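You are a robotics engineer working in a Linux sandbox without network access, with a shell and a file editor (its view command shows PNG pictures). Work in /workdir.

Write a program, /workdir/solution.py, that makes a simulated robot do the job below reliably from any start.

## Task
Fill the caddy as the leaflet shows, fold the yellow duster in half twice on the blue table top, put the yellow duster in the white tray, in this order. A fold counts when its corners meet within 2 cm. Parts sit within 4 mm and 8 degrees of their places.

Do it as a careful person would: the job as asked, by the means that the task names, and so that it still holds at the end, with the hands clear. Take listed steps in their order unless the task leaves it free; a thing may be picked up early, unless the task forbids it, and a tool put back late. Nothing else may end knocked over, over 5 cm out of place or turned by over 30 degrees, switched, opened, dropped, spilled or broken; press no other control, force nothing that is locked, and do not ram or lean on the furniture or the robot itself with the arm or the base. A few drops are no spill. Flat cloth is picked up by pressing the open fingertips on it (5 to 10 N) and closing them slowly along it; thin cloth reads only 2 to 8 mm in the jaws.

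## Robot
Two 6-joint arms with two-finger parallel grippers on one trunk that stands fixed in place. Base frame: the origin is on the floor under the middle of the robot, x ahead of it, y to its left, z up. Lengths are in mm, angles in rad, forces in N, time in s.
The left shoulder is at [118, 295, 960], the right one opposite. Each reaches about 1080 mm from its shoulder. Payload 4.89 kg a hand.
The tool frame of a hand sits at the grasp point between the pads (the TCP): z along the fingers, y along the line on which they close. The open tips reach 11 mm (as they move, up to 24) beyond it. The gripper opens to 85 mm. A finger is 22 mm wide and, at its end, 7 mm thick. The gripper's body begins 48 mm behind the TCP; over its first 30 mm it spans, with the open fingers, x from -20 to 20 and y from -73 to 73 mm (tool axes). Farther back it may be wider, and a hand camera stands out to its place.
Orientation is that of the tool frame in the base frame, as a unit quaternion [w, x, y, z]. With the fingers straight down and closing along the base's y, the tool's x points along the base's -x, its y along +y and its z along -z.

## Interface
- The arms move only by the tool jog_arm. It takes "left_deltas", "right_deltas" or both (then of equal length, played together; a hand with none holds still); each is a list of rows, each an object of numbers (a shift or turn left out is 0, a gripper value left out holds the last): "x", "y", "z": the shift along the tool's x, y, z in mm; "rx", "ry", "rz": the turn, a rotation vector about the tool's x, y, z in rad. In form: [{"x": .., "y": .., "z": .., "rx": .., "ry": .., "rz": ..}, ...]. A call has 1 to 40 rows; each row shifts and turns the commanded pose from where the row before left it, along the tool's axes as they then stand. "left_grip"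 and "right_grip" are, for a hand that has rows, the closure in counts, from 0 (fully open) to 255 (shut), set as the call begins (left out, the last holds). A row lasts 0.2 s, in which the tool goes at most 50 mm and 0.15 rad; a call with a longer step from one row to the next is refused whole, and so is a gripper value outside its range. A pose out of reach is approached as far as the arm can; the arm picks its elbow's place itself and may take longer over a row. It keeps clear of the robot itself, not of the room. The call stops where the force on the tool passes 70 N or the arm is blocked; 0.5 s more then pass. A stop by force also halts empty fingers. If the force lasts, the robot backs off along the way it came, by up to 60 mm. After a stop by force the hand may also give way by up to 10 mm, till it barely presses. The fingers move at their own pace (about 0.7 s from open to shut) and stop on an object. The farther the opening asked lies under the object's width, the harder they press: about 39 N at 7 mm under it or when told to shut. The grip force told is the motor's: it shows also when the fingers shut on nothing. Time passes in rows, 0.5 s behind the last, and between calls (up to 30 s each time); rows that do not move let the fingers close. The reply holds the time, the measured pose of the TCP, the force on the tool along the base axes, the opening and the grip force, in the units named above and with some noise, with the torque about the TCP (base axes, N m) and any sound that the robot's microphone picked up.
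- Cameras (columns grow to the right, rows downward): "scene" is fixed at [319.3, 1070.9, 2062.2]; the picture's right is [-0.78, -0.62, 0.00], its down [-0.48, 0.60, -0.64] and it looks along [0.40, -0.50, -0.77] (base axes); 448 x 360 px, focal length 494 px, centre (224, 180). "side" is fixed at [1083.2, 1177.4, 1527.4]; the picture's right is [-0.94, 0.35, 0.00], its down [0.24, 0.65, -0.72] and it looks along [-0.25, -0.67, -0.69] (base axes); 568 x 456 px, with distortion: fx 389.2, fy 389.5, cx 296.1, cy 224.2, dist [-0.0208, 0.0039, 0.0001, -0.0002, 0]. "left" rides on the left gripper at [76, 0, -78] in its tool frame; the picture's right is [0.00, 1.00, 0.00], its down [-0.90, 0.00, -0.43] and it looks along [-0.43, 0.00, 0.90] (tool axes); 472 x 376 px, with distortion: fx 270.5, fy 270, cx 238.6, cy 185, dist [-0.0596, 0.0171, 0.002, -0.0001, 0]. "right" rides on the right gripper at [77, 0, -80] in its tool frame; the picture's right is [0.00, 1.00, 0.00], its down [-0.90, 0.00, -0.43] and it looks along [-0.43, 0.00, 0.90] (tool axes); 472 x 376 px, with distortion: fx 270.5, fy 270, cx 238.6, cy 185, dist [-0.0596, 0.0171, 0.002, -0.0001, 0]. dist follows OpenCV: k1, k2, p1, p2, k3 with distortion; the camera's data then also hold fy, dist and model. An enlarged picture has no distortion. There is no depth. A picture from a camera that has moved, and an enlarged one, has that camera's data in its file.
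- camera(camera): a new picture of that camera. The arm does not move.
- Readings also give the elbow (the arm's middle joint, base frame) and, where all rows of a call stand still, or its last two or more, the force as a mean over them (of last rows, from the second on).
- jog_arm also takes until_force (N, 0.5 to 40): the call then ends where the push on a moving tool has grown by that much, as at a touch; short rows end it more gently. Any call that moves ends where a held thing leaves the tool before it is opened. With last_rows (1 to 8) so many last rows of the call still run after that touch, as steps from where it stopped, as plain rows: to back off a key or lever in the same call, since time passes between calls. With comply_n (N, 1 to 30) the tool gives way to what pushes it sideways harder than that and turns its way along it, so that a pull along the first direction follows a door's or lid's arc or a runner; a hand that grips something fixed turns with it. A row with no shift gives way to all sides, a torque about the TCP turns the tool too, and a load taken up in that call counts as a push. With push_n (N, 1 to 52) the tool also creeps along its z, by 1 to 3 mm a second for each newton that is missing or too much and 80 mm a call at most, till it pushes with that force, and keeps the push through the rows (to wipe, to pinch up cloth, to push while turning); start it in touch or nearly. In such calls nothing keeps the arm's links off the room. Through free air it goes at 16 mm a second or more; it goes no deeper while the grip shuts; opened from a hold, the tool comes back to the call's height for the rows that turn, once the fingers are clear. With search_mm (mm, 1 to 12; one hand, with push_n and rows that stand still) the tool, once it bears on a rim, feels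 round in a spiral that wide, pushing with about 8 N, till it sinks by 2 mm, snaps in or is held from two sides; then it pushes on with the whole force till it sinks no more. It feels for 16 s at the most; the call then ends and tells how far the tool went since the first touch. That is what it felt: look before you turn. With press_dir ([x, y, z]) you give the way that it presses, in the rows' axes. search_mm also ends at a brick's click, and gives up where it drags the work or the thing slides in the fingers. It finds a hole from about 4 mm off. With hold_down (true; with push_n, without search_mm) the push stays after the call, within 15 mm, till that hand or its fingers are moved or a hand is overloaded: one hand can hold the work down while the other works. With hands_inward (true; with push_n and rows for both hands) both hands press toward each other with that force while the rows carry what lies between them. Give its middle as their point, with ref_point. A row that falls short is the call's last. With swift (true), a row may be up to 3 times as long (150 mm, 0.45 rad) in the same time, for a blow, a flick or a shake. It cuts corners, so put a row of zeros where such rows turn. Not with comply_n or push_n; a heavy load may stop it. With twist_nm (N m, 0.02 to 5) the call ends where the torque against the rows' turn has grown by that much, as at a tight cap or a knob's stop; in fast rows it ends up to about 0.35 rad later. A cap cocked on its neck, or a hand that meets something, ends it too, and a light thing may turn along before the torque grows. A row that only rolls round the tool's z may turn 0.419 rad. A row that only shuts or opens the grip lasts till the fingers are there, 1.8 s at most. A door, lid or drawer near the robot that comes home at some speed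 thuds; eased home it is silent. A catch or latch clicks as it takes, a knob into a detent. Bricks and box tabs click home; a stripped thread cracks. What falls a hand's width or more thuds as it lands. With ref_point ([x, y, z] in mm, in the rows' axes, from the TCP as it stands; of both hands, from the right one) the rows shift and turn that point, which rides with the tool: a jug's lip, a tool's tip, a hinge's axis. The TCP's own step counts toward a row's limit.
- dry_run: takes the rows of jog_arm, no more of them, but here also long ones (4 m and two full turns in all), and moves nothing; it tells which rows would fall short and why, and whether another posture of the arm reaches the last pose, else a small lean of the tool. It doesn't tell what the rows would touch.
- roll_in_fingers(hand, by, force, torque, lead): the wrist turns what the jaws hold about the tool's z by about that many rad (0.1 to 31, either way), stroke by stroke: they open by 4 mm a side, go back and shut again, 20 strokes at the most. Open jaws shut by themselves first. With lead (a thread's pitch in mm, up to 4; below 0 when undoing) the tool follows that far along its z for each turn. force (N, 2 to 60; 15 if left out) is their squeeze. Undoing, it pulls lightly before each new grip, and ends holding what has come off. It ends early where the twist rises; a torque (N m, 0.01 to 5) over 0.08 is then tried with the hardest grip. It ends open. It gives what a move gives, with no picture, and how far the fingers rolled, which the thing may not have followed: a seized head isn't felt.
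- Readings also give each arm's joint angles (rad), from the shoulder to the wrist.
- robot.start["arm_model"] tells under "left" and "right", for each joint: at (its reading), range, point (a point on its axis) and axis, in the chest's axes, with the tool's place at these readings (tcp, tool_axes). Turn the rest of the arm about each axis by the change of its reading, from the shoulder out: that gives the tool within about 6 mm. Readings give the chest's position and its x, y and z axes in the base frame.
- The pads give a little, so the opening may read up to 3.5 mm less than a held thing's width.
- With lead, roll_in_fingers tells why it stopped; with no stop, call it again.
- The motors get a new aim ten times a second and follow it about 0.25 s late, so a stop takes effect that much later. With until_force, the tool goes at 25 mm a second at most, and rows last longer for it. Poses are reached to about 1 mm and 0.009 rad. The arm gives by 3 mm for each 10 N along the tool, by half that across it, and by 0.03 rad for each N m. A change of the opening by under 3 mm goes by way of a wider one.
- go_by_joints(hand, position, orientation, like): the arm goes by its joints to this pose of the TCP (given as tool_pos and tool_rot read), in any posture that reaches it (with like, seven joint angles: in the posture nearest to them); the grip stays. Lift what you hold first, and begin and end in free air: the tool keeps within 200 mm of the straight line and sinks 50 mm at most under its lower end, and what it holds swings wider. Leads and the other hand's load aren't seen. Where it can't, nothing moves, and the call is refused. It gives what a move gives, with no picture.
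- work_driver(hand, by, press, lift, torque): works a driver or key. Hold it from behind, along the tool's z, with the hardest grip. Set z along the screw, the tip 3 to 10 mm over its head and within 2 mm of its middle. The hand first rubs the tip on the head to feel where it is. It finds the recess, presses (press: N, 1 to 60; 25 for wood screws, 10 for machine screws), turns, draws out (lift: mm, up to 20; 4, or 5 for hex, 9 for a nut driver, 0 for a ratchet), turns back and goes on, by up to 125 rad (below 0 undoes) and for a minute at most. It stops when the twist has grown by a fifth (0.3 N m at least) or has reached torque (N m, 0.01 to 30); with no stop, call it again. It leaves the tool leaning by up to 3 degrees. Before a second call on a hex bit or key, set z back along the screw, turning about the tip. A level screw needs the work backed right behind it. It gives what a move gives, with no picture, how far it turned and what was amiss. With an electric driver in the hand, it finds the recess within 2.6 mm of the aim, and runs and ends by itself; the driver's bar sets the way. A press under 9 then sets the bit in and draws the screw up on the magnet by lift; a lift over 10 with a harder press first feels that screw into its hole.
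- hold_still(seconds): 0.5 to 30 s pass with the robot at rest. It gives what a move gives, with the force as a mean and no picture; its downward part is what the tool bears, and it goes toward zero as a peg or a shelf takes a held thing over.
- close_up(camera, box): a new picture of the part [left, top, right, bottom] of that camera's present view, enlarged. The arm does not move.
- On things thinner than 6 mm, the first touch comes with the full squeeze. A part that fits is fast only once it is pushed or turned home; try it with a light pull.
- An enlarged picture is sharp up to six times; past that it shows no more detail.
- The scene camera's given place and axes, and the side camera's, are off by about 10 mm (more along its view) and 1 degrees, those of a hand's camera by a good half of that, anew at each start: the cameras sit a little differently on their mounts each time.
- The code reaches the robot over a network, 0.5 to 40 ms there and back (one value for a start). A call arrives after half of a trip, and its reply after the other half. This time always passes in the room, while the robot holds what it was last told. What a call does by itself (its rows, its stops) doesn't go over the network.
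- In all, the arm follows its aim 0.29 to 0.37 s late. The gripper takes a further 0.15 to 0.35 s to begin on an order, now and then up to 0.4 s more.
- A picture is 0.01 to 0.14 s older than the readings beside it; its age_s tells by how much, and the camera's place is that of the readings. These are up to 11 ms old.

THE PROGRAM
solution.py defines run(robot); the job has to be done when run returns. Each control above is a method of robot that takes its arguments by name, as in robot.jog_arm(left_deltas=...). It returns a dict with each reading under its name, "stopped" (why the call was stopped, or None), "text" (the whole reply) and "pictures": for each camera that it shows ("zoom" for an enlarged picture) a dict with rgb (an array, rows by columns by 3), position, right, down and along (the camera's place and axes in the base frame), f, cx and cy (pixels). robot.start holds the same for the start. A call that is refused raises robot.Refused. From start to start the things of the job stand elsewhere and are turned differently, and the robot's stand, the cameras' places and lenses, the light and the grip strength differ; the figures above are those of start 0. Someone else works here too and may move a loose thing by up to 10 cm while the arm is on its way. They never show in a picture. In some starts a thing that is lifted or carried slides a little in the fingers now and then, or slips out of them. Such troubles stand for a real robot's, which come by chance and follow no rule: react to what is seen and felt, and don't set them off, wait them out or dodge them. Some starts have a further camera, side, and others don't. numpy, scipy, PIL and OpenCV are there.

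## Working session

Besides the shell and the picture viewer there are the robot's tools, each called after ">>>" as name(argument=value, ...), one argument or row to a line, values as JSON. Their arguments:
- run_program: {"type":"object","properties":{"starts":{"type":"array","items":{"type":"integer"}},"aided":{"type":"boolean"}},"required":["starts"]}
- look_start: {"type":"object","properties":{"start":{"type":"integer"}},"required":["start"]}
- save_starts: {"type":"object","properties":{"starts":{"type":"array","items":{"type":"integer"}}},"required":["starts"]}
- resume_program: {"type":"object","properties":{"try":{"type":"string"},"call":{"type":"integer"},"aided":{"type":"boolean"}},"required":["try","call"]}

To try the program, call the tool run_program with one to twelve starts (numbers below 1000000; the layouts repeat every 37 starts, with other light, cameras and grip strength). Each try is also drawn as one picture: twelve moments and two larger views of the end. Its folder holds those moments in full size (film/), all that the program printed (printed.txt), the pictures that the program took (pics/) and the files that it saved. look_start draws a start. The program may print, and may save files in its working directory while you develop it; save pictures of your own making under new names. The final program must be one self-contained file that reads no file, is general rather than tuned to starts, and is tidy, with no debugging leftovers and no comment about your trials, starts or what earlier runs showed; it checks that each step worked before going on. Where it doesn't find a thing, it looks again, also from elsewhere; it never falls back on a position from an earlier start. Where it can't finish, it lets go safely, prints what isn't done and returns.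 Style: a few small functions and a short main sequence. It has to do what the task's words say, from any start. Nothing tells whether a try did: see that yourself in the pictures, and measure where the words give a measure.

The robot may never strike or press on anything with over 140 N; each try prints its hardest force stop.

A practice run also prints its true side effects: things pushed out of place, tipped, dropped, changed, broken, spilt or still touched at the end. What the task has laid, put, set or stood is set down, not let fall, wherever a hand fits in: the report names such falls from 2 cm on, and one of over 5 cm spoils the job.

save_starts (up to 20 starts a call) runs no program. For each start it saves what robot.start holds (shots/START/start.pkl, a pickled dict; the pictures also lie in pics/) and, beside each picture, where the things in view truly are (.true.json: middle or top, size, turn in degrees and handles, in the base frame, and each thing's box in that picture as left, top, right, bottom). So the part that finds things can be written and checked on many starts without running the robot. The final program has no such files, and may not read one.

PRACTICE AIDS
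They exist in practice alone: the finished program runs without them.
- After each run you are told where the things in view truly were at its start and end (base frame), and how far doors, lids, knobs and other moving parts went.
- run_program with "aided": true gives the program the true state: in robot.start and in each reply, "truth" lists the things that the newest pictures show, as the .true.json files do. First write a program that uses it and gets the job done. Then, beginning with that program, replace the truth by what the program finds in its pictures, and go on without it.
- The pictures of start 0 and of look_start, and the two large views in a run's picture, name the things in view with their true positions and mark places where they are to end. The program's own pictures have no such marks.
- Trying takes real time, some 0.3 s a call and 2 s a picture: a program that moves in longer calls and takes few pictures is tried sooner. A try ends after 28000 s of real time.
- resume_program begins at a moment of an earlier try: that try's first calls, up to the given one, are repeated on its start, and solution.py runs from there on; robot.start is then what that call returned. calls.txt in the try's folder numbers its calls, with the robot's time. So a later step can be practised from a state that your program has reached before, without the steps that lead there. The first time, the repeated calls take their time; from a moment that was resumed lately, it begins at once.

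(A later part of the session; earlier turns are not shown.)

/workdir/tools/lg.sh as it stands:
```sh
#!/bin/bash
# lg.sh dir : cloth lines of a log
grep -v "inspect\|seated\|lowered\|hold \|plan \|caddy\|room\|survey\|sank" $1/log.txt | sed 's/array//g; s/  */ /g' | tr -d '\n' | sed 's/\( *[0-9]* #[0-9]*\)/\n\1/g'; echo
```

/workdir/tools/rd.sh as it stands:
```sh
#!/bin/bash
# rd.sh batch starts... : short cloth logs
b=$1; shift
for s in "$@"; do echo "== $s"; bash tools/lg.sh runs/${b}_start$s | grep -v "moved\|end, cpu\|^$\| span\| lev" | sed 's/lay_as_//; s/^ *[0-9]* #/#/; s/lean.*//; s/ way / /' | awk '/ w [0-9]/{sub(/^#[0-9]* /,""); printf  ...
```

>>> run_program(
  starts=[15,7,10,34,20,22,17,6,28,4,18,12],
  aided=true,
)

```text
start 15: the program ran to its end; ended at 631 s after 317 calls; force stops 0; side effects: none; picture: runs/049_start15/film.png
truly, at the start (base frame, mm): cleaner bottle middle [593.0, 442.0, 779.0], turned -50.0 degrees; oil bottle middle [611.0, 381.0, 779.0], turned -110.0 degrees; graphite tube middle [730.0, 525.0, 794.0], turned -90.0 degrees; wheel gauge middle [678.0, 523.0, 766.0], turned 179.0 degrees; grease pot middle [706.0, 424.0, 766.0], turned 86.0 degrees; abrasive block middle [617.0, 504.0, 765.0], turned -155.0 degrees; wheel brush middle [604.0, 748.0, 758.0], turned -70.0 degrees; yellow duster middle [723.0, 195.0, 758.0], its own corners [[765.0, 220.0, 741.0], [810.0, 153.0, 763.0], [641.0, 191.0, 741.0], [654.0, 284.0, 741.0]], 23% lying open; blue table top top [880.0, 250.0, 740.0], turned -90.0 degrees; white tray inside top [815.0, -98.0, 744.0], turned -80.0 degrees; white tray middle [815.0, -98.0, 751.0], turned -80.0 degrees; small parts board middle [765.0, 520.0, 744.0], turned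 -90.0 degrees
truly, at the end (base frame, mm): cleaner bottle middle [673.0, 689.0, 779.0], turned -50.0 degrees; oil bottle middle [620.0, 690.0, 779.0], turned -110.0 degrees; graphite tube middle [730.0, 525.0, 794.0], turned -90.0 degrees; wheel gauge middle [678.0, 523.0, 766.0], turned 180.0 degrees; grease pot middle [730.0, 690.0, 757.0], turned 86.0 degrees; abrasive block middle [617.0, 504.0, 765.0], turned -155.0 degrees; wheel brush middle [604.0, 748.0, 758.0], turned -70.0 degrees; yellow duster middle [901.0, 293.0, 754.0], its own corners [[802.0, 210.0, 743.0], [871.0, 304.0, 780.0], [860.0, 362.0, 745.0], [811.0, 194.0, 744.0]], 24% lying open; blue table top top [880.0, 250.0, 740.0], turned -90.0 degrees; white tray inside top [815.0, -98.0, 744.0], turned -80.0 degrees; green t-shirt middle [1049.0, 220.0, 775.0], its own corners (two of the hem, then the upper outer ends) [[968.0, 225.0, 742.0], [1044.0, 243.0, 741.0], [1065.0, 122.0, 741.0], [988.0, 293.0, 743.0]], the middle of its top edge [1141.0, 168.0, 742.0], 17% lying open; track care caddy middle [848.0, 520.0, 760.0], turned -90.0 degrees

start 7: the program ran to its end; ended at 650 s after 322 calls; force stops 0; side effects: none; picture: runs/049_start7/film.png
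truly, at the start (base frame, mm): cleaner bottle middle [730.0, 492.0, 788.0], turned -90.0 degrees; oil bottle middle [720.0, 360.0, 788.0], turned -25.0 degrees; graphite tube middle [730.0, 425.0, 794.0], turned -90.0 degrees; wheel gauge middle [587.0, 400.0, 751.0], turned 139.0 degrees; grease pot middle [815.0, 203.0, 757.0], turned 7.0 degrees; abrasive block middle [730.0, 200.0, 756.0], turned -85.0 degrees; wheel brush middle [661.0, 404.0, 767.0], turned -16.0 degrees; yellow duster middle [723.0, 95.0, 758.0], its own corners [[765.0, 120.0, 741.0], [810.0, 53.0, 763.0], [641.0, 91.0, 741.0], [654.0, 184.0, 741.0]], 23% lying open; blue table top top [880.0, 150.0, 740.0], turned -90.0 degrees; white tray inside top [770.0, -251.0, 744.0], turned -94.0 degrees; small parts board middle [765.0, 420.0, 744.0], turned -90.0 degrees; white tray middle [770.0, -251.0, 751.0], turned -94.0 degrees; track care caddy middle [848.0, 420.0, 760.0], turned -90.0 degrees
truly, at the end (base frame, mm): cleaner bottle middle [739.0, 496.0, 788.0], turned -90.0 degrees; oil bottle middle [731.0, 363.0, 788.0], turned -24.0 degrees; graphite tube middle [740.0, 429.0, 794.0], turned -90.0 degrees; wheel gauge middle [587.0, 400.0, 751.0], turned 139.0 degrees; grease pot middle [619.0, 587.0, 757.0], turned 7.0 degrees; abrasive block middle [673.0, 587.0, 756.0], turned -85.0 degrees; wheel brush middle [670.0, 407.0, 767.0], turned -15.0 degrees; yellow duster middle [676.0, 156.0, 743.0], its own corners [[577.0, 119.0, 746.0], [821.0, 283.0, 751.0], [630.0, 321.0, 751.0], [551.0, 27.0, 682.0]], 56% lying open; blue table top top [880.0, 150.0, 740.0], turned -90.0 degrees; white tray inside top [770.0, -251.0, 744.0], turned -94.0 degrees

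start 10: the program ran to its end; ended at 610 s after 304 calls; force stops 0; side effects: none; picture: runs/049_start10/film.png
truly, at the start (base frame, mm): cleaner bottle middle [730.0, 592.0, 788.0], turned -90.0 degrees; oil bottle middle [680.0, 435.0, 788.0], turned -23.0 degrees; graphite tube middle [730.0, 525.0, 794.0], turned -90.0 degrees; wheel gauge middle [650.0, 600.0, 766.0], turned -90.0 degrees; grease pot middle [743.0, 311.0, 757.0], turned -134.0 degrees; abrasive block middle [614.0, 362.0, 756.0], turned 76.0 degrees; wheel brush middle [617.0, 460.0, 767.0], turned 89.0 degrees; yellow duster middle [723.0, 195.0, 758.0], its own corners [[765.0, 220.0, 741.0], [810.0, 153.0, 763.0], [641.0, 191.0, 741.0], [654.0, 284.0, 741.0]], 23% lying open; blue table top top [880.0, 250.0, 740.0], turned -90.0 degrees; white tray inside top [829.0, -156.0, 744.0], turned -83.0 degrees
truly, at the end (base frame, mm): cleaner bottle middle [730.0, 592.0, 788.0], turned -90.0 degrees; oil bottle middle [620.0, 689.0, 779.0], turned -23.0 degrees; graphite tube middle [730.0, 525.0, 794.0], turned -90.0 degrees; wheel gauge middle [650.0, 600.0, 766.0], turned -90.0 degrees; grease pot middle [674.0, 691.0, 757.0], turned -134.0 degrees; abrasive block middle [733.0, 688.0, 756.0], turned 76.0 degrees; wheel brush middle [617.0, 460.0, 767.0], turned 89.0 degrees; yellow duster middle [818.0, -163.0, 750.0], its own corners [[761.0, -231.0, 745.0], [786.0, -230.0, 745.0], [788.0, -235.0, 746.0], [794.0, -190.0, 745.0]], 27% lying open; blue table top top [880.0, 250.0, 740.0], turned -90.0 degrees; white tray inside top [829.0, -156.0, 744.0], turned -83.0 degrees; white tray middle [829.0, -156.0, 751.0], turned -83.0 degrees

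start 34: the program ran to its end; ended at 497 s after 255 calls; force stops 0; side effects: none; picture: runs/049_start34/film.png
truly, at the start (base frame, mm): cleaner bottle middle [730.0, 492.0, 788.0], turned -90.0 degrees; oil bottle middle [802.0, 193.0, 779.0], turned -23.0 degrees; graphite tube middle [730.0, 425.0, 794.0], turned -90.0 degrees; wheel gauge middle [738.0, 249.0, 757.0], turned -38.0 degrees; grease pot middle [746.0, 364.0, 766.0], turned 69.0 degrees; abrasive block middle [645.0, 411.0, 765.0], turned -15.0 degrees; wheel brush middle [676.0, 233.0, 758.0], turned 60.0 degrees; yellow duster middle [723.0, 95.0, 758.0], its own corners [[765.0, 120.0, 741.0], [810.0, 53.0, 763.0], [641.0, 91.0, 741.0], [654.0, 184.0, 741.0]], 23% lying open; blue table top top [880.0, 150.0, 740.0], turned -90.0 degrees; white tray inside top [803.0, -287.0, 744.0], turned -82.0 degrees; small parts board middle [765.0, 420.0, 744.0], turned -90.0 degrees; track care caddy middle [848.0, 420.0, 760.0], turned -90.0 degrees
truly, at the end (base frame, mm): cleaner bottle middle [730.0, 492.0, 788.0], turned -90.0 degrees; oil bottle middle [618.0, 590.0, 779.0], turned -23.0 degrees; graphite tube middle [730.0, 425.0, 794.0], turned -90.0 degrees; wheel gauge middle [726.0, 588.0, 757.0], turned -38.0 degrees; grease pot middle [746.0, 364.0, 766.0], turned 69.0 degrees; abrasive block middle [645.0, 411.0, 765.0], turned -15.0 degrees; wheel brush middle [674.0, 587.0, 758.0], turned 60.0 degrees; yellow duster middle [826.0, -224.0, 754.0], its own corners [[773.0, -54.0, 748.0], [810.0, -56.0, 752.0], [752.0, -351.0, 745.0], [764.0, -355.0, 745.0]], 42% lying open; blue table top top [880.0, 150.0, 740.0], turned -90.0 degrees; white tray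 inside top [803.0, -287.0, 744.0], turned -82.0 degrees

start 20: the program ran to its end; ended at 96 s after 51 calls; force stops 1, the hardest at 70 N; side effects: none; picture: runs/049_start20/film.png
truly, at the start (base frame, mm): cleaner bottle middle [780.0, 592.0, 788.0], turned -90.0 degrees; oil bottle middle [666.0, 479.0, 788.0], turned 108.0 degrees; graphite tube middle [780.0, 525.0, 794.0], turned -90.0 degrees; wheel gauge middle [772.0, 483.0, 766.0], turned -57.0 degrees; grease pot middle [669.0, 350.0, 757.0], turned 162.0 degrees; abrasive block middle [748.0, 412.0, 765.0], turned -179.0 degrees; wheel brush middle [815.0, 450.0, 767.0], turned 92.0 degrees; yellow duster middle [773.0, 195.0, 758.0], its own corners [[815.0, 220.0, 741.0], [860.0, 153.0, 763.0], [691.0, 191.0, 741.0], [704.0, 284.0, 741.0]], 23% lying open; blue table top top [930.0, 250.0, 740.0], turned -90.0 degrees; white tray inside top [854.0, -81.0, 744.0], turned -119.0 degrees; white tray middle [854.0, -81.0, 751.0], turned -119.0 degrees; track rubber middle [390.0, 870.0, 760.0], turned 15.0 degrees; small parts board middle [815.0, 520.0, 744.0], turned -90.0 degrees
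truly, at the end (base frame, mm): cleaner bottle middle [780.0, 592.0, 788.0], turned -90.0 degrees; oil bottle middle [666.0, 479.0, 788.0], turned 108.0 degrees; graphite tube middle [780.0, 525.0, 794.0], turned -90.0 degrees; wheel gauge middle [772.0, 483.0, 766.0], turned -57.0 degrees; grease pot middle [782.0, 690.0, 757.0], turned 162.0 degrees; abrasive block middle [713.0, 692.0, 756.0], turned -174.0 degrees; wheel brush middle [666.0, 689.0, 758.0], turned 92.0 degrees; yellow duster middle [773.0, 195.0, 758.0], its own corners [[815.0, 220.0, 741.0], [860.0, 153.0, 763.0], [691.0, 191.0, 741.0], [704.0, 284.0, 741.0]], 23% lying open; blue table top top [930.0, 250.0, 740.0], turned -90.0 degrees; white tray inside top [854.0, -81.0, 744.0], turned -119.0 degrees; small parts board middle [815.0, 520.0, 744.0], turned -90.0 degrees; track care caddy middle [898.0, 520.0, 760.0], turned -90.0 degrees; caddy leaflet middle [1113.0, 620.0, 873.0], turned -90.0 degrees; track rubber middle [390.0, 870.0, 760.0], turned 15.0 degrees

start 22: the program ran to its end; ended at 573 s after 310 calls; force stops 0; side effects: none; picture: runs/049_start22/film.png
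truly, at the start (base frame, mm): cleaner bottle middle [830.0, 542.0, 788.0], turned -90.0 degrees; oil bottle middle [724.0, 366.0, 788.0], turned -9.0 degrees; graphite tube middle [830.0, 475.0, 794.0], turned -90.0 degrees; wheel gauge middle [871.0, 392.0, 766.0], turned -2.0 degrees; grease pot middle [730.0, 429.0, 766.0], turned -8.0 degrees; abrasive block middle [959.0, 297.0, 756.0], turned -47.0 degrees; wheel brush middle [787.0, 475.0, 767.0], turned -90.0 degrees; yellow duster middle [823.0, 145.0, 758.0], its own corners [[865.0, 170.0, 741.0], [910.0, 103.0, 763.0], [741.0, 141.0, 741.0], [754.0, 234.0, 741.0]], 23% lying open; blue table top top [980.0, 200.0, 740.0], turned -90.0 degrees; white tray inside top [906.0, -172.0, 744.0], turned -87.0 degrees; small parts board middle [865.0, 470.0, 744.0], turned -90.0 degrees
truly, at the end (base frame, mm): cleaner bottle middle [830.0, 542.0, 788.0], turned -90.0 degrees; oil bottle middle [720.0, 643.0, 779.0], turned -9.0 degrees; graphite tube middle [830.0, 475.0, 794.0], turned -90.0 degrees; wheel gauge middle [773.0, 641.0, 757.0], turned -2.0 degrees; grease pot middle [730.0, 429.0, 766.0], turned -8.0 degrees; abrasive block middle [995.0, 322.0, 756.0], turned 44.0 degrees; wheel brush middle [787.0, 475.0, 767.0], turned -90.0 degrees; yellow duster middle [899.0, -165.0, 753.0], its own corners [[988.0, -88.0, 749.0], [974.0, -82.0, 755.0], [974.0, -143.0, 745.0], [985.0, -90.0, 745.0]], 26% lying open; blue table top top [980.0, 200.0, 740.0], turned -90.0 degrees; white tray inside top [905.0, -185.0, 744.0], turned -89.0 degrees; white tray middle [905.0, -185.0, 751.0], turned -89.0 degrees; green t-shirt middle [1149.0, 170.0, 775.0], its own corners (two of the hem, then the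 upper outer ends) [[1068.0, 175.0, 742.0], [1144.0, 193.0, 741.0], [1165.0, 72.0, 741.0], [1088.0, 243.0, 743.0]], the middle of its top edge [1241.0, 117.0, 742.0], 18% lying open

start 17: the program ran to its end; ended at 340 s after 177 calls; force stops 0; side effects: none; picture: runs/049_start17/film.png
truly, at the start (base frame, mm): cleaner bottle middle [726.0, -237.0, 788.0], turned -160.0 degrees; oil bottle middle [655.0, -151.0, 752.0], turned 45.0 degrees; graphite tube middle [817.0, -215.0, 794.0], turned -135.0 degrees; wheel gauge middle [822.0, -261.0, 766.0], turned 83.0 degrees; grease pot middle [761.0, -304.0, 766.0], turned 12.0 degrees; abrasive block middle [614.0, -270.0, 756.0], turned 98.0 degrees; wheel brush middle [725.0, -129.0, 764.0], turned 136.0 degrees; yellow duster middle [579.0, -444.0, 758.0], its own corners [[626.0, -456.0, 741.0], [610.0, -535.0, 763.0], [518.0, -388.0, 741.0], [592.0, -332.0, 741.0]], 23% lying open; blue table top top [729.0, -516.0, 740.0], turned -135.0 degrees; white tray inside top [361.0, -677.0, 744.0], turned -129.0 degrees; white tray middle [361.0, -677.0, 751.0], turned -129.0 degrees
truly, at the end (base frame, mm): cleaner bottle middle [670.0, -813.0, 779.0], turned -160.0 degrees; oil bottle middle [655.0, -151.0, 752.0], turned 45.0 degrees; graphite tube middle [817.0, -215.0, 794.0], turned -135.0 degrees; wheel gauge middle [822.0, -261.0, 766.0], turned 83.0 degrees; grease pot middle [629.0, -855.0, 757.0], turned 12.0 degrees; abrasive block middle [586.0, -898.0, 756.0], turned 98.0 degrees; wheel brush middle [725.0, -129.0, 764.0], turned 136.0 degrees; yellow duster middle [606.0, -612.0, 754.0], its own corners [[638.0, -678.0, 756.0], [667.0, -488.0, 750.0], [662.0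, -730.0, 752.0], [654.0, -522.0, 743.0]], 25% lying open; blue table top top [729.0, -516.0, 740.0], turned -135.0 degrees; white tray inside top [361.0, -677.0, 744.0], turned -129.0 degrees; green t-shirt middle [827.0, -656.0, 775.0], its own corners (two of the hem, then the upper outer ends) [[773.0, -596.0, 742.0], [840.0, -637.0, 741.0], [769.0, -738.0, 741.0], [836.0, -562.0, 743.0]], the middle of its top edge [855.0, -759.0, 742.0], 17% lying open

start 6: the program ran to its end; ended at 482 s after 250 calls; force stops 0; side effects: none; picture: runs/049_start6/film.png
truly, at the start (base frame, mm): cleaner bottle middle [900.0, -203.0, 788.0], turned -135.0 degrees; oil bottle middle [791.0, -444.0, 779.0], turned 134.0 degrees; graphite tube middle [852.0, -251.0, 794.0], turned -135.0 degrees; wheel gauge middle [679.0, -229.0, 751.0], turned -119.0 degrees; grease pot middle [821.0, -313.0, 766.0], turned 53.0 degrees; abrasive block middle [791.0, -185.0, 765.0], turned -135.0 degrees; wheel brush middle [755.0, -232.0, 767.0], turned 135.0 degrees; yellow duster middle [614.0, -480.0, 758.0], its own corners [[661.0, -491.0, 741.0], [646.0, -570.0, 763.0], [553.0, -424.0, 741.0], [628.0, -368.0, 741.0]], 23% lying open; blue table top top [764.0, -551.0, 740.0], turned -135.0 degrees; white tray inside top [416.0, -746.0, 744.0], turned -168.0 degrees; white tray middle [416.0, -746.0, 751.0], turned -168.0 degrees; model shunter middle [633.0, 654.0, 794.0], turned -45.0 degrees; open wagon middle [763.0, 524.0, 785.0], turned -45.0 degrees
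truly, at the end (base frame, mm): cleaner bottle middle [900.0, -203.0, 788.0], turned -135.0 degrees; oil bottle middle [710.0, -850.0, 779.0], turned 134.0 degrees; graphite tube middle [852.0, -251.0, 794.0], turned -135.0 degrees; wheel gauge middle [663.0, -892.0, 751.0], turned -119.0 degrees; grease pot middle [821.0, -313.0, 766.0], turned 53.0 degrees; abrasive block middle [791.0, -185.0, 765.0], turned -135.0 degrees; wheel brush middle [755.0, -232.0, 767.0], turned 135.0 degrees; yellow duster middle [414.0, -738.0, 748.0], its own corners [[479.0, -650.0, 745.0], [472.0, -672.0, 745.0], [463.0, -668.0, 745.0], [478.0, -663.0, 763.0]], 26% lying open; blue table top top [764.0, -551.0, 740.0], turned -135.0 degrees; white tray inside top [416.0, -746.0, 744.0], turned -168.0 degrees; white tray middle [416.0, -746.0, 751.0], turned -168.0 degrees; model shunter middle [633.0, 654.0, 794.0], turned -45.0 degrees; green t-shirt middle [862.0, -692.0, 775.0], its own corners (two of the hem, then the upper outer ends) [[808.0, -632.0, 742.0], [875.0, -672.0, 741.0], [804.0, -773.0, 741.0], [871.0, -597.0, 743.0]], the middle of its top edge [890.0, -794.0, 742.0], 18% lying open

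start 28: the program ran to its end; ended at 780 s after 375 calls; force stops 0; side effects: none; picture: runs/049_start28/film.png
truly, at the start (base frame, mm): cleaner bottle middle [899.0, -133.0, 788.0], turned -135.0 degrees; oil bottle middle [721.0, -155.0, 788.0], turned -78.0 degrees; graphite tube middle [852.0, -180.0, 794.0], turned -135.0 degrees; wheel gauge middle [659.0, -189.0, 757.0], turned 5.0 degrees; grease pot middle [822.0, -239.0, 766.0], turned 89.0 degrees; abrasive block middle [791.0, -114.0, 765.0], turned -135.0 degrees; wheel brush middle [763.0, -298.0, 748.0], turned 154.0 degrees; yellow duster middle [614.0, -409.0, 758.0], its own corners [[661.0, -421.0, 741.0], [646.0, -499.0, 763.0], [553.0, -353.0, 741.0], [628.0, -297.0, 741.0]], 23% lying open; blue table top top [764.0, -481.0, 740.0], turned -135.0 degrees; white tray inside top [435.0, -663.0, 744.0], turned -148.0 degrees; white tray middle [435.0, -663.0, 751.0], turned -148.0 degrees
truly, at the end (base frame, mm): cleaner bottle middle [899.0, -133.0, 788.0], turned -135.0 degrees; oil bottle middle [707.0, -777.0, 779.0], turned -78.0 degrees; graphite tube middle [852.0, -180.0, 794.0], turned -135.0 degrees; wheel gauge middle [666.0, -818.0, 757.0], turned 5.0 degrees; grease pot middle [822.0, -239.0, 766.0], turned 89.0 degrees; abrasive block middle [791.0, -114.0, 765.0], turned -135.0 degrees; wheel brush middle [620.0, -863.0, 748.0], turned 154.0 degrees; yellow duster middle [646.0, -501.0, 749.0], its own corners [[621.0, -302.0, 748.0], [709.0, -407.0, 741.0], [684.0, -618.0, 781.0], [725.0, -511.0, 741.0]], 36% lying open; blue table top top [764.0, -481.0, 740.0], turned -135.0 degrees; white tray inside top [435.0, -663.0, 744.0], turned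 -148.0 degrees; green t-shirt middle [862.0, -621.0, 775.0], its own corners (two of the hem, then the upper outer ends) [[808.0, -561.0, 742.0], [875.0, -602.0, 741.0], [804.0, -702.0, 741.0], [871.0, -527.0, 743.0]], the middle of its top edge [890.0, -723.0, 742.0], 18% lying open

start 4: the program ran to its end; ended at 704 s after 347 calls; force stops 0; side effects: none; picture: runs/049_start4/film.png
truly, at the start (base frame, mm): cleaner bottle middle [829.0, -203.0, 788.0], turned -135.0 degrees; oil bottle middle [666.0, -340.0, 779.0], turned -28.0 degrees; graphite tube middle [781.0, -251.0, 794.0], turned -135.0 degrees; wheel gauge middle [689.0, -267.0, 766.0], turned 101.0 degrees; grease pot middle [731.0, -324.0, 766.0], turned 30.0 degrees; abrasive block middle [690.0, -208.0, 765.0], turned -123.0 degrees; wheel brush middle [586.0, -367.0, 758.0], turned 179.0 degrees; yellow duster middle [544.0, -480.0, 758.0], its own corners [[591.0, -491.0, 741.0], [575.0, -570.0, 763.0], [487.0, -424.0, 741.0], [556.0, -366.0, 741.0]], 23% lying open; blue table top top [693.0, -551.0, 740.0], turned -135.0 degrees; white tray inside top [307.0, -776.0, 744.0], turned -153.0 degrees; white tray middle [307.0, -776.0, 751.0], turned -153.0 degrees; green t-shirt middle [791.0, -692.0, 775.0], its own corners (two of the hem, then the upper outer ends) [[738.0, -632.0, 742.0], [804.0, -672.0, 741.0], [734.0, -773.0, 741.0], [800.0, -597.0, 743.0]], the middle of its top edge [820.0, -794.0, 742.0], 18% lying open; track rubber middle [749.0, 269.0, 760.0], turned -30.0 degrees
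truly, at the end (base frame, mm): cleaner bottle middle [829.0, -203.0, 788.0], turned -135.0 degrees; oil bottle middle [636.0, -850.0, 779.0], turned -29.0 degrees; graphite tube middle [781.0, -251.0, 794.0], turned -135.0 degrees; wheel gauge middle [688.0, -268.0, 766.0], turned 101.0 degrees; grease pot middle [553.0, -934.0, 757.0], turned 30.0 degrees; abrasive block middle [713.0, -227.0, 759.0], turned -135.0 degrees; wheel brush middle [511.0, -977.0, 758.0], turned 179.0 degrees; yellow duster middle [578.0, -511.0, 743.0], its own corners [[778.0, -459.0, 758.0], [559.0, -291.0, 741.0], [353.0, -539.0, 748.0], [593.0, -674.0, 758.0]], 87% lying open; blue table top top [693.0, -551.0, 740.0], turned -135.0 degrees; white tray inside top [307.0, -776.0, 744.0], turned -153.0 degrees; green t-shirt middle [791.0, -692.0, 775.0], its own corners (two of the hem, then the upper outer ends) [[738.0, -632.0, 742.0], [804.0, -672.0, 741.0], [734.0, -773.0, 741.0], [800.0, -597.0, 743.0]], the middle of its top edge [820.0, -794.0, 742.0], 18% lying open

start 18: the program ran to its end; ended at 649 s after 320 calls; force stops 0; side effects: none; picture: runs/049_start18/film.png
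truly, at the start (base frame, mm): cleaner bottle middle [829.0, -203.0, 788.0], turned -135.0 degrees; oil bottle middle [633.0, -399.0, 779.0], turned -160.0 degrees; graphite tube middle [781.0, -251.0, 794.0], turned -135.0 degrees; wheel gauge middle [674.0, -150.0, 757.0], turned -48.0 degrees; grease pot middle [589.0, -281.0, 757.0], turned 141.0 degrees; abrasive block middle [733.0, -302.0, 765.0], turned -92.0 degrees; wheel brush middle [838.0, -21.0, 758.0], turned -156.0 degrees; yellow duster middle [543.0, -480.0, 758.0], its own corners [[591.0, -491.0, 741.0], [575.0, -570.0, 763.0], [483.0, -424.0, 741.0], [557.0, -368.0, 741.0]], 23% lying open; blue table top top [693.0, -551.0, 740.0], turned -135.0 degrees; white tray inside top [362.0, -810.0, 744.0], turned -107.0 degrees; white tray middle [362.0, -810.0, 751.0], turned -107.0 degrees; small parts board middle [803.0, -279.0, 744.0], turned -135.0 degrees
truly, at the end (base frame, mm): cleaner bottle middle [829.0, -203.0, 788.0], turned -135.0 degrees; oil bottle middle [635.0, -849.0, 779.0], turned -160.0 degrees; graphite tube middle [781.0, -251.0, 794.0], turned -135.0 degrees; wheel gauge middle [674.0, -150.0, 757.0], turned -48.0 degrees; grease pot middle [596.0, -889.0, 757.0], turned 141.0 degrees; abrasive block middle [733.0, -302.0, 765.0], turned -92.0 degrees; wheel brush middle [838.0, -21.0, 758.0], turned -156.0 degrees; yellow duster middle [581.0, -566.0, 752.0], its own corners [[604.0, -478.0, 741.0], [585.0, -686.0, 742.0], [577.0, -667.0, 741.0], [525.0, -400.0, 741.0]], 33% lying open; blue table top top [693.0, -551.0, 740.0], turned -135.0 degrees; white tray inside top [362.0, -810.0, 744.0], turned -107.0 degrees; green t-shirt middle [791.0, -692.0, 775.0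], its own corners (two of the hem, then the upper outer ends) [[738.0, -632.0, 742.0], [804.0, -672.0, 741.0], [734.0, -773.0, 741.0], [800.0, -597.0, 743.0]], the middle of its top edge [820.0, -794.0, 742.0], 18% lying open

start 12: the program ran to its end; ended at 677 s after 343 calls; force stops 0; side effects: none; picture: runs/049_start12/film.png
truly, at the start (base frame, mm): cleaner bottle middle [829.0, -203.0, 788.0], turned -135.0 degrees; oil bottle middle [613.0, -336.0, 779.0], turned -123.0 degrees; graphite tube middle [781.0, -251.0, 794.0], turned -135.0 degrees; wheel gauge middle [709.0, -254.0, 766.0], turned 164.0 degrees; grease pot middle [671.0, -184.0, 763.0], turned -140.0 degrees; abrasive block middle [685.0, -370.0, 750.0], turned 168.0 degrees; wheel brush middle [541.0, -330.0, 758.0], turned 31.0 degrees; yellow duster middle [543.0, -480.0, 758.0], its own corners [[591.0, -491.0, 741.0], [575.0, -570.0, 763.0], [483.0, -424.0, 741.0], [557.0, -368.0, 741.0]], 23% lying open; blue table top top [693.0, -551.0, 740.0], turned -135.0 degrees; white tray inside top [419.0, -744.0, 744.0], turned -127.0 degrees; white tray middle [419.0, -744.0, 751.0], turned -127.0 degrees; green t-shirt middle [791.0, -692.0, 775.0], its own corners (two of the hem, then the upper outer ends) [[738.0, -632.0, 742.0], [804.0, -672.0, 741.0], [734.0, -773.0, 741.0], [800.0, -597.0, 743.0]], the middle of its top edge [820.0, -794.0, 742.0], 18% lying open
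truly, at the end (base frame, mm): cleaner bottle middle [829.0, -203.0, 788.0], turned -135.0 degrees; oil bottle middle [637.0, -850.0, 779.0], turned -122.0 degrees; graphite tube middle [781.0, -251.0, 794.0], turned -135.0 degrees; wheel gauge middle [709.0, -254.0, 766.0], turned 164.0 degrees; grease pot middle [671.0, -184.0, 763.0], turned -140.0 degrees; abrasive block middle [553.0, -933.0, 750.0], turned 168.0 degrees; wheel brush middle [594.0, -889.0, 758.0], turned 31.0 degrees; yellow duster middle [602.0, -471.0, 742.0], its own corners [[837.0, -481.0, 742.0], [606.0, -241.0, 741.0], [365.0, -459.0, 741.0], [599.0, -698.0, 741.0]], 98% lying open; blue table top top [693.0, -551.0, 740.0], turned -135.0 degrees; white tray inside top [417.0, -741.0, 744.0], turned -130.0 degrees; green t-shirt middle [791.0, -692.0, 775.0], its own corners (two of the hem, then the upper outer ends) [[738.0, -632.0, 742.0], [804.0, -672.0, 741.0], [734.0, -773.0, 741.0], [800.0, -597.0, 743.0]], the middle of its top edge [820.0, -794.0, 742.0], 18% lying open
```

```bash
cd /workdir; bash tools/rd.sh 049 15 7 10 34 20 22 | grep -v -e pat_corners -e "slide [lr]" -e "dry run" | cut -c1-200
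```

```text
== 15
#52 variant 1 50 60 0 False
#59 SEE 0.24 [167. 215.] [127 143 195 242] cuts [24 1 0 53] rag 53 [-115,-30,1 -70,-98,23 -239,-59,1 -226,34,1]
#60 triangle lr [-226,19 -78,-93] [19,111 -267,-175]  w 2.3/34 1.9/35
#80 SEE 0.48 [232. 440.] [440 232 440 232] cuts [ 4 10 145 157] rag 156 TRI [-276,112,1 -268,-195,18 -249,118,4 43,112,6]
#81 sheet lr [-273,81 -260,-185] [55,98 55,-162]  w 2.2/13 2.7/35
#102 SEE 0.80 [274. 339.] [269 333 273 302] cuts [ 3 1 11 3] rag 31 [72,100,15 65,-129,3 -268,-84,1 -250,124,7] [323 229 336 209]
#103 sheet lr [-253,-129 3,-148] [55,109 55,-173]  w 2.2/35 2.4/32
#124 SEE 0.69 [273. 324.] [274 233 314 259] cuts [12 4 11 10] rag 45 [-215,-159,17 21,-208,1 -49,113,4 -205,119,9] [278 241 329 156]
#125 sheet lr [-200,105 -204,-163] [55,109 55,-173]  w 2.4/34 1.8/34
#145 SEE 0.89 [302. 341.] [312 289 338 301] cuts [ 3 8 11 7] rag 19 [72,-182,3 -257,-175,1 -273,99,2 56,85,7] [268 329 274 329]
#147 sheet lr [-238,-185 28,-178] [55,109 55,-173]  w 4.3/34 3.4/34
#168 SEE 0.86 [298. 333.] [274 311 298 336] cuts [ 7 12 4 7] rag 19 [40,-199,1 28,114,11 -236,127,1 -216,-203,10] [256 313 264 331]
#169 sheet lr [-226,106 -210,-183] [55,109 55,-173]  w 2.3/35 2.3/35
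#189 SEE 1.00 [333. 335.] [328 324 333 332] cuts [ 4 4 1 11] rag 10 F0 [-285,-210,1 -280,118,13 37,129,13 42,-190,8] [328 328 317 319]
#216 SEE 1.01 [333. 337.] [327 328 335 331] cuts [2 3 0 6] rag 5 F0 [-285,-210,1 -286,122,9 43,130,8 48,-196,2] [333 332 329 326]
#217 fold lr [-125,104 -121,-180] [-125,113 -125,-177]  w 2.4/12 2.4/5
#231 laid [-274,-204,11 -275,126,10 -279,135,1 -274,-198,10] GAPS 6 13 tips [-126,112,10 -126,-178,13] w2.4 w2.4
#241 SEE 0.51 [166. 338.] [162 332 165 336] cuts [4 1 1 3] rag 3 F1 [-274,-204,11 -275,126,10 -279,135,1 -274,-198,10] GAPS 6 13
#242 fold lr [-137,-33 -254,-35] [-125,28 -125,-92]  w 3.2/34 6.4/22
#256 laid [-265,-121,6 -263,-96,13 -280,-115,9 -278,-111,1] SPREAD 26 tips [-125,28,13 -127,-91,16] w3.2 w4.0
#266 SEE 0.26 [166. 174.] [173 163 168 164] cuts [7 4 2 4] rag 6 F2 [-265,-121,6 -262,-97,13 -280,-115,9 -278,-111,1] SPREAD 25
#269 tray [-66,-347,22] corners in it [[-155, 258], [-148, 281], [-169, 266], [-166, 270]]
#270 put_in_tray l [-241,-84] [-95,-389]  w 3.8/34
#277 hanging [31,-247,7 63,-136,255 73,-156,197 73,-149,188] GAPS 11 62 tips [77,-142,208] w3.8
#279 laid [33,-269,7 -111,-400,63 -97,-400,5 -88,-380,5] GAPS 21 59 tips [-93,-389,18] w3.8
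#289 SEE 0.32 [209. 230.] [230 209 230 209] cuts [ 8 68 28 61] rag 68 [33,-268,8 -119,-428,12 -138,-433,11 -87,-379,5] GAPS 19 58
#289 !! the hands cannot get to the duster
#299 SEE 0.33 [212. 235.] [235 212 235 212] cuts [ 9 70 29 61] rag 70 [33,-268,8 -119,-428,12 -138,-433,11 -87,-379,5] GAPS 19 58
#300 fetch l [-140,-299] [33,125]  w 2.1/35
#317 SEE 0.25 [160. 235.] [193 147 226 142] cuts [26 19 15 33] rag 33 [-78,-41,3 -9,53,40 -20,111,5 -69,-57,4] GAPS 18 68
== 7
#45 variant 0 42 48 0 True
#52 SEE 0.24 [167. 216.] [130 142 193 243] cuts [25 2 1 52] rag 52 [-115,-28,1 -71,-95,23 -240,-57,1 -226,36,1]
#53 triangle lr [-225,20 -78,-92] [19,107 -267,-179]  w 2.8/32 2.1/32
#73 SEE 0.48 [238. 423.] [423 238 423 238] cuts [ 3 7 143 152] rag 152 TRI [-282,110,1 -249,-197,26 -260,119,7 33,100,12]
#74 sheet lr [-277,78 -250,-189] [55,94 55,-166]  w 2.4/9 2.2/33
#95 SEE 0.80 [321. 329.] [290 248 312 339] cuts [24 16 2 19] rag 38 [9,103,10 54,-145,1 -246,-210,4 -260,113,8] [269 252 307 323]
#96 sheet lr [12,95 -254,110] [55,105 55,-177]  w 4.0/32 2.0/33
#117 SEE 0.93 [316. 335.] [328 300 322 315] cuts [3 8 5 9] rag 8 [66,82,11 -252,106,1 -262,-200,1 64,-184,10] [266 319 306 327]
#118 sheet lr [-239,-186 43,-186] [55,105 55,-177]  w 2.8/8 2.3/32
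#139 SEE 1.00 [332. 337.] [328 324 326 333] cuts [ 1 2 10 4] rag 9 F0 [-284,-215,11 -277,120,14 28,124,14 43,-200,10] [327 335 305 324]
#166 SEE 1.00 [334. 336.] [332 325 324 334] cuts [1 3 6 2] rag 6 F0 [-286,-214,5 -278,121,12 26,119,14 47,-202,5] [333 335 304 322]
#167 fold lr [-119,98 -119,-185] [-125,109 -125,-181]  w 2.4/6 2.4/9
#180 laid [-277,-204,13 -266,127,16 -276,133,1 -276,-199,10] GAPS 5 19 tips [-123,108,11 -126,-182,12] w2.4 w2.4
#190 SEE 0.50 [165. 337.] [332 163 333 162] cuts [0 0 1 2] rag 2 F1 [-277,-205,13 -264,126,16 -275,133,1 -276,-200,10] GAPS 5 19
#191 fold lr [-135,-38 -251,-37] [-125,24 -125,-96]  w 3.4/32 4.0/32
#203 laid [-268,-127,1 -261,-121,23 -271,-131,5 -271,-127,2] SPREAD 24 tips [-127,23,16 -123,-97,14] w3.1 w4.0
#213 SEE 0.26 [168. 171.] [169 163 166 167] cuts [1 3 0 4] rag 4 F2 [-268,-126,1 -261,-121,24 -271,-131,5 -271,-127,2] SPREAD 24
#216 tray [-113,-401,22] corners in it [[-265, -171], [-270, -165], [-260, -174], [-264, -174]]
#217 put_in_tray l [-240,-99] [-64,-358]  w 2.7/13
#229 hanging [-271,-473,1 -291,-561,214 -268,-542,138 -180,-599,-11] tips [-304,-566,223] w2.3
#231 laid [-229,-449,1 -54,-353,12 -248,-426,7 -150,-592,-36] tips [-65,-357,24] w2.3
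#241 SEE 0.41 [208. 318.] [318 208 318 208] cuts [45 6 99 66] rag 98 [-229,-448,1 -52,-353,5 -248,-426,8 -144,-592,-36]
#242 triangle lr [-36,-365 -265,-585] [19,107 -267,-179]  w 2.2/33 2.3/33
#263 SEE 0.60 [265. 351.] [325 267 352 158] cuts [ 1 7 10 55] rag 55 [-289,-38,6 -25,101,10 -245,159,5 -333,-128,-46] [112 298 228 304]
#264 sheet lr [-243,151 -353,-134] [55,105 55,-177] 
#274 !! the fingers took [2.3, 0.0] mm of the duster
#284 SEE 0.60 [254. 361.] [339 266 334 146] cuts [ 3 6 13 43] rag 43 [-294,-39,6 -37,114,10 -238,159,7 -332,-131,-48] [113 298 206 309]
#285 sheet lr [-255,151 -344,-123] [55,105 55,-177] 
#295 !! the fingers took [2.3, 0.0] mm of the duster
#305 SEE 0.57 [225. 379.] [379 225 379 225] cuts [ 34 8 72 110] rag 110 [-303,-29,6 -59,135,11 -250,173,11 -330,-121,-58]
#306 sheet lr [-216,213 -403,-63] [55,105 55,-177] 
#312 stop: stopped in row 3 (left hand): the held thing left the tool; the commanded pose is now the measured one
#312 !! a move stopped in row 3 (left hand): the held thing left the tool; the commanded pose is now the measured one
#322 SEE 0.57 [225. 378.] [378 225 378 225] cuts [ 34 8 70 109] rag 109 [-303,-29,6 -59,135,11 -250,173,11 -330,-121,-58]
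== 10
#52 variant 4 50 60 0 False
#59 SEE 0.24 [167. 216.] [126 144 196 244] cuts [23 1 0 55] rag 54 [-115,-29,1 -70,-96,23 -239,-58,1 -226,35,1]
#60 triangle lr [-226,20 -77,-93] [19,111 -267,-175]  w 2.5/20 2.2/19
#80 SEE 0.48 [235. 435.] [435 235 435 235] cuts [ 5 4 147 157] rag 156 TRI [-278,113,1 -257,-199,17 -260,124,7 39,113,12]
#81 sheet lr [-274,81 -251,-188] [55,98 55,-162]  w 2.9/19 2.6/19
#102 SEE 0.47 [220. 429.] [220 429 220 429] cuts [ 10 147 142 9] rag 147 TRI [66,102,30 50,-179,1 69,124,1 -223,149,4]
#103 sheet lr [66,92 43,-161] [55,98 55,-162]  w 3.5/6 4.0/19
#125 SEE 0.73 [273. 327.] [319 257 309 248] cuts [ 5 1 5 14] rag 13 [8,96,36 42,-160,1 -256,-71,1 -288,86,1] [298 261 312 160]
#126 sheet lr [-12,85 -275,80] [55,109 55,-173]  w 3.5/19 2.3/19
#147 SEE 0.96 [330. 335.] [310 313 333 334] cuts [ 9 2 14 5] rag 19 [64,124,1 -261,147,1 -281,-183,1 40,-177,14] [302 326 331 321]
#148 sheet lr [-259,126 -267,-161] [55,109 55,-173]  w 2.0/19 2.5/20
#168 SEE 1.01 [332. 340.] [324 326 336 330] cuts [6 3 2 0] rag 6 F0 [-308,121,1 26,132,9 38,-194,17 -281,-212,1] [334 334 326 320]
#195 SEE 1.01 [332. 340.] [325 327 334 329] cuts [4 2 1 4] rag 7 F0 [-307,121,1 27,132,9 42,-195,12 -285,-212,1] [334 334 327 328]
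#196 fold lr [-142,102 -124,-179] [-125,112 -125,-176]  w 11.4/16 2.7/6
#210 laid [-267,132,8 -280,137,1 -289,-199,1 -258,-199,2] GAPS 15 31 tips [-126,110,10 -125,-176,12] w11.4 w2.7
#220 SEE 0.53 [177. 339.] [179 333 167 333] cuts [2 3 3 5] rag 5 F1 [-266,132,8 -280,137,1 -289,-198,1 -258,-199,2] GAPS 16 31
#221 fold lr [-134,-33 -261,-31] [-125,33 -125,-97]  w 3.8/20 3.7/19
#235 laid [-271,-105,13 -274,-121,3 -274,-124,2 -268,-101,1] SPREAD 23 tips [-125,34,12 -125,-96,15] w3.8 w3.7
#245 SEE 0.27 [170. 176.] [169 174 168 174] cuts [3 6 0 3] rag 5 F2 [-271,-105,12 -274,-121,3 -274,-124,2 -268,-101,1] SPREAD 23
#248 tray [-50,-405,22] corners in it [[-325, -182], [-310, -187], [-307, -187], [-329, -178]]
#249 put_in_tray l [-241,-86] [-81,-445]  w 5.3/14
#256 hanging [95,-203,201 105,-225,191 107,-226,192 103,-211,187] SPREAD 26 tips [104,-206,211] w5.3
#258 laid [-87,-439,11 -64,-441,5 -59,-441,6 -69,-429,5] SPREAD 28 tips [-80,-446,21] w4.5
#268 SEE 0.26 [176. 186.] [170 183 177 158] cuts [18 4 21 23] rag 22 [-112,-456,5 -66,-440,5 -59,-440,6 -69,-428,5] SPREAD 55
#271 tray [-53,-405,22] corners in it [[44, -64], [34, -17], [35, -10], [21, -18]]
#272 put_in_tray l [-81,-450] [-85,-445]  w 7.2/7
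#279 hanging [88,-201,204 104,-207,194 106,-211,199 94,-201,202] SPREAD 20 tips [98,-208,211] w7.2
#281 laid [-94,-436,15 -77,-438,5 -73,-442,8 -87,-436,13] SPREAD 22 tips [-84,-444,22] w7.2
#291 SEE 0.27 [176. 191.] [167 175 177 184] cuts [34 18 3 21] rag 34 [-117,-475,5 -90,-475,5 -88,-480,6 -87,-439,5] SPREAD 46
#294 tray [-50,-405,22] corners in it [[-75, -62], [-49, -65], [-47, -70], [-41, -30]]
#298 _run l [-82,-450] [-82,-450] 
#304 patted [-120,-480,5 -95,-479,5 -93,-484,6 -87,-439,5] SPREAD 52
== 34
#52 variant 3 42 48 0 True
#59 SEE 0.24 [167. 216.] [130 144 193 242] cuts [26 2 0 52] rag 51 [-114,-29,1 -69,-96,23 -238,-57,1 -225,36,1]
#60 triangle lr [-226,20 -77,-93] [19,111 -267,-175]  w 2.6/24 2.0/24
#80 SEE 0.49 [234. 432.] [432 234 432 234] cuts [ 6 8 146 154] rag 153 TRI [-281,106,1 -259,-196,21 -262,113,5 38,110,8]
#81 sheet lr [-278,75 -255,-187] [55,98 55,-162]  w 2.3/25 2.4/24
#102 SEE 0.86 [331. 334.] [280 267 343 337] cuts [13 5 5 23] rag 31 [65,119,18 51,-174,12 -197,-220,4 -252,103,9] [318 293 253 328]
#103 sheet lr [46,110 -252,99] [55,109 55,-173]  w 2.5/25 2.3/25
#124 SEE 0.98 [334. 336.] [313 326 335 330] cuts [12 11 11 2] rag 14 [43,133,23 -258,150,9 -282,-182,1 50,-175,10] [308 302 333 332]
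#151 SEE 0.99 [333. 335.] [317 324 333 330] cuts [8 1 9 3] rag 14 F0 [56,141,5 -260,152,6 -281,-183,1 53,-182,8] [323 316 336 334]
#152 fold lr [-109,115 -116,-163] [-125,111 -125,-175]  w 2.5/13 2.4/13
#164 laid [-293,129,4 -259,139,8 -277,-194,8 -275,-202,2] GAPS 10 35 tips [-126,108,10 -125,-176,11] w2.5 w2.4
#174 SEE 0.52 [180. 341.] [160 326 173 344] cuts [ 6 2 1 13] rag 13 [-293,129,4 -259,138,8 -277,-194,8 -275,-202,2] GAPS 10 35
#175 fold lr [-263,-33 -143,-33] [-125,30 -125,-94]  w 3.8/24 3.6/24
#188 laid [-275,44,1 -263,22,1 -264,47,9 -275,42,3] SPREAD 26 tips [-128,29,13 -125,-93,16] w3.5 w3.1
#198 SEE 0.26 [175. 178.] [166 161 179 173] cuts [ 7 1 12 6] rag 12 F2 [-275,44,1 -263,22,1 -264,47,9 -275,42,3] SPREAD 26
#201 tray [-80,-436,22] corners in it [[-501, -129], [-478, -120], [-503, -117], [-499, -129]]
#202 put_in_tray l [-248,16] [-120,-488]  w 3.7/5
#213 hanging [1,-119,1 3,-143,1 68,-243,214 67,-260,212] GAPS 17 24 tips [70,-237,227] w3.7
#215 laid [-105,-203,8 -69,-205,12 -120,-491,10 -115,-505,5] GAPS 15 36 tips [-119,-488,25] w3.7
#225 SEE 0.44 [177. 331.] [254 197 362 158] cuts [16 34 31 33] rag 33 [-106,-203,8 -69,-205,12 -128,-499,5 -116,-504,5] GAPS 12 37
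#225 !! the hands cannot get to the duster
#235 SEE 0.45 [177. 333.] [253 197 364 158] cuts [15 34 31 34] rag 34 [-106,-203,8 -69,-205,12 -128,-499,5 -116,-504,5] GAPS 12 37
#235 !! the hands cannot get to the duster
#245 SEE 0.45 [177. 333.] [251 199 367 159] cuts [16 32 33 34] rag 34 [-106,-203,8 -69,-205,12 -128,-499,5 -116,-504,5] GAPS 12 37
#245 !! the hands cannot get to the duster
#255 SEE 0.45 [177. 334.] [250 200 367 158] cuts [16 32 33 34] rag 34 [-106,-203,8 -69,-205,12 -128,-499,5 -116,-504,5] GAPS 12 37
#255 !! the hands cannot get to the duster
== 20
#51 stop: stopped in row 1 (left hand): the force on the tool passed its limit at 70 N (the readings are from after the  ~~~~~~~~~~^^^^^^^ ~~~~~~~~~~~
== 22
#52 variant 2 30 46 0.14 True
#59 SEE 0.24 [169. 215.] [132 150 191 239] cuts [28 2 0 49] rag 49 [-115,-32,1 -70,-99,23 -239,-61,1 -226,32,1]
#60 triangle lr [-226,20 -75,-94] [19,107 -267,-179]  w 2.3/21 2.2/21
#80 SEE 0.48 [230. 419.] [419 230 419 230] cuts [ 5 7 133 155] rag 154 TRI [-275,116,2 -267,-185,19 -257,118,4 28,111,1]
#81 sheet lr [-271,89 -257,-176] [-25,94 -25,-166]  w 2.2/8 2.1/20
#111 SEE 0.73 [278. 332.] [269 275 275 307] cuts [ 4 3 18 2] rag 27 [-18,109,11 46,-133,2 -289,-101,1 -265,105,17] [247 250 337 208]
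#112 sheet lr [-5,-154 -266,-142] [-25,105 -25,-177]  w 2.0/21 4.1/21
#142 SEE 0.75 [269. 332.] [268 319 237 334] cuts [17 3 22 6] rag 21 [-228,122,7 -68,120,3 -6,-200,1 -206,-193,17] [316 160 326 201]
#143 sheet lr [-215,108 -206,-180] [-25,105 -25,-177]  w 2.5/20 2.1/20
#172 SEE 1.00 [335. 337.] [337 331 316 331] cuts [ 4 10 1 2] rag 10 F0 [-4,126,17 -312,105,1 -283,-227,1 48,-192,1] [323 309 333 333]
#199 SEE 1.00 [336. 337.] [335 330 322 333] cuts [ 4 9 10 1] rag 11 F0 [-13,130,16 -312,105,1 -282,-228,1 49,-192,1] [328 300 334 333]
#200 fold lr [-152,97 -119,-187] [-125,110 -125,-182]  w 2.3/20 2.3/9
#214 laid [-274,128,1 -274,126,6 -271,-206,9 -274,-203,9] GAPS 4 5 tips [-123,108,13 -125,-182,15] w2.3 w2.3
#224 SEE 0.51 [168. 336.] [332 165 333 162] cuts [0 0 3 3] rag 3 F1 [-272,128,1 -273,125,6 -271,-208,9 -274,-205,8] GAPS 4 5
#225 fold lr [-133,-39 -251,-38] [-125,24 -125,-96]  w 3.3/5 4.9/20
#238 laid [-273,-108,8 -269,-109,11 -265,-120,1 -269,-121,2] SPREAD 16 tips [-124,24,15 -124,-97,17] w3.3 w4.9
#248 SEE 0.27 [170. 178.] [171 162 167 181] cuts [ 6 1 8 10] rag 9 F2 [-274,-108,7 -270,-109,11 -266,-120,1 -270,-121,2] SPREAD 15
#251 tray [-78,-372,22] corners in it [[-273, -183], [-271, -179], [-260, -176], [-259, -180]]
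#252 put_in_tray l [-252,-98] [-26,-314]  w 4.5/21
#264 hanging [-248,-552,251 -263,-538,272 -233,-548,242 -239,-549,240] SPREAD 43 tips [-245,-555,242] w3.8
#266 laid [-26,-309,36 -37,-292,57 -4,-301,5 -19,-315,18] SPREAD 62 tips [-25,-314,28] w3.8
#276 SEE 0.25 [176. 180.] [173 143 172 187] cuts [11 14 9 6] rag 14 [-2,-292,18 -8,-285,26 -3,-300,5 -12,-294,5] SPREAD 26
#279 tray [-73,-371,22] corners in it [[75, 76], [69, 84], [74, 68], [65, 75]]
#280 put_in_tray l [-11,-307] [-21,-314]  w 4.2/21
#292 hanging [-240,-556,252 -244,-552,256 -149,-480,19 -244,-553,234] GAPS 6 18 tips [-240,-556,242] w4.2
#294 laid [-18,-313,32 -21,-309,37 -6,-345,5 -23,-311,15] SPREAD 50 tips [-19,-314,23] w4.2
#304 SEE 0.26 [175. 191.] [202 177 152 152] cuts [20 14 3 14] rag 20 [8,-290,9 -6,-284,15 -6,-345,5 5,-292,5] SPREAD 61
#307 tray [-75,-384,22] corners in it [[-92, 85], [-98, 71], [-37, 70], [-90, 82]]
#310 Traceback (most recent call last): File "solution.py", line 1877, in run try: _run(_R) ~~~~^^^^ File "solution.py", line 1978, in _run path = eas
```

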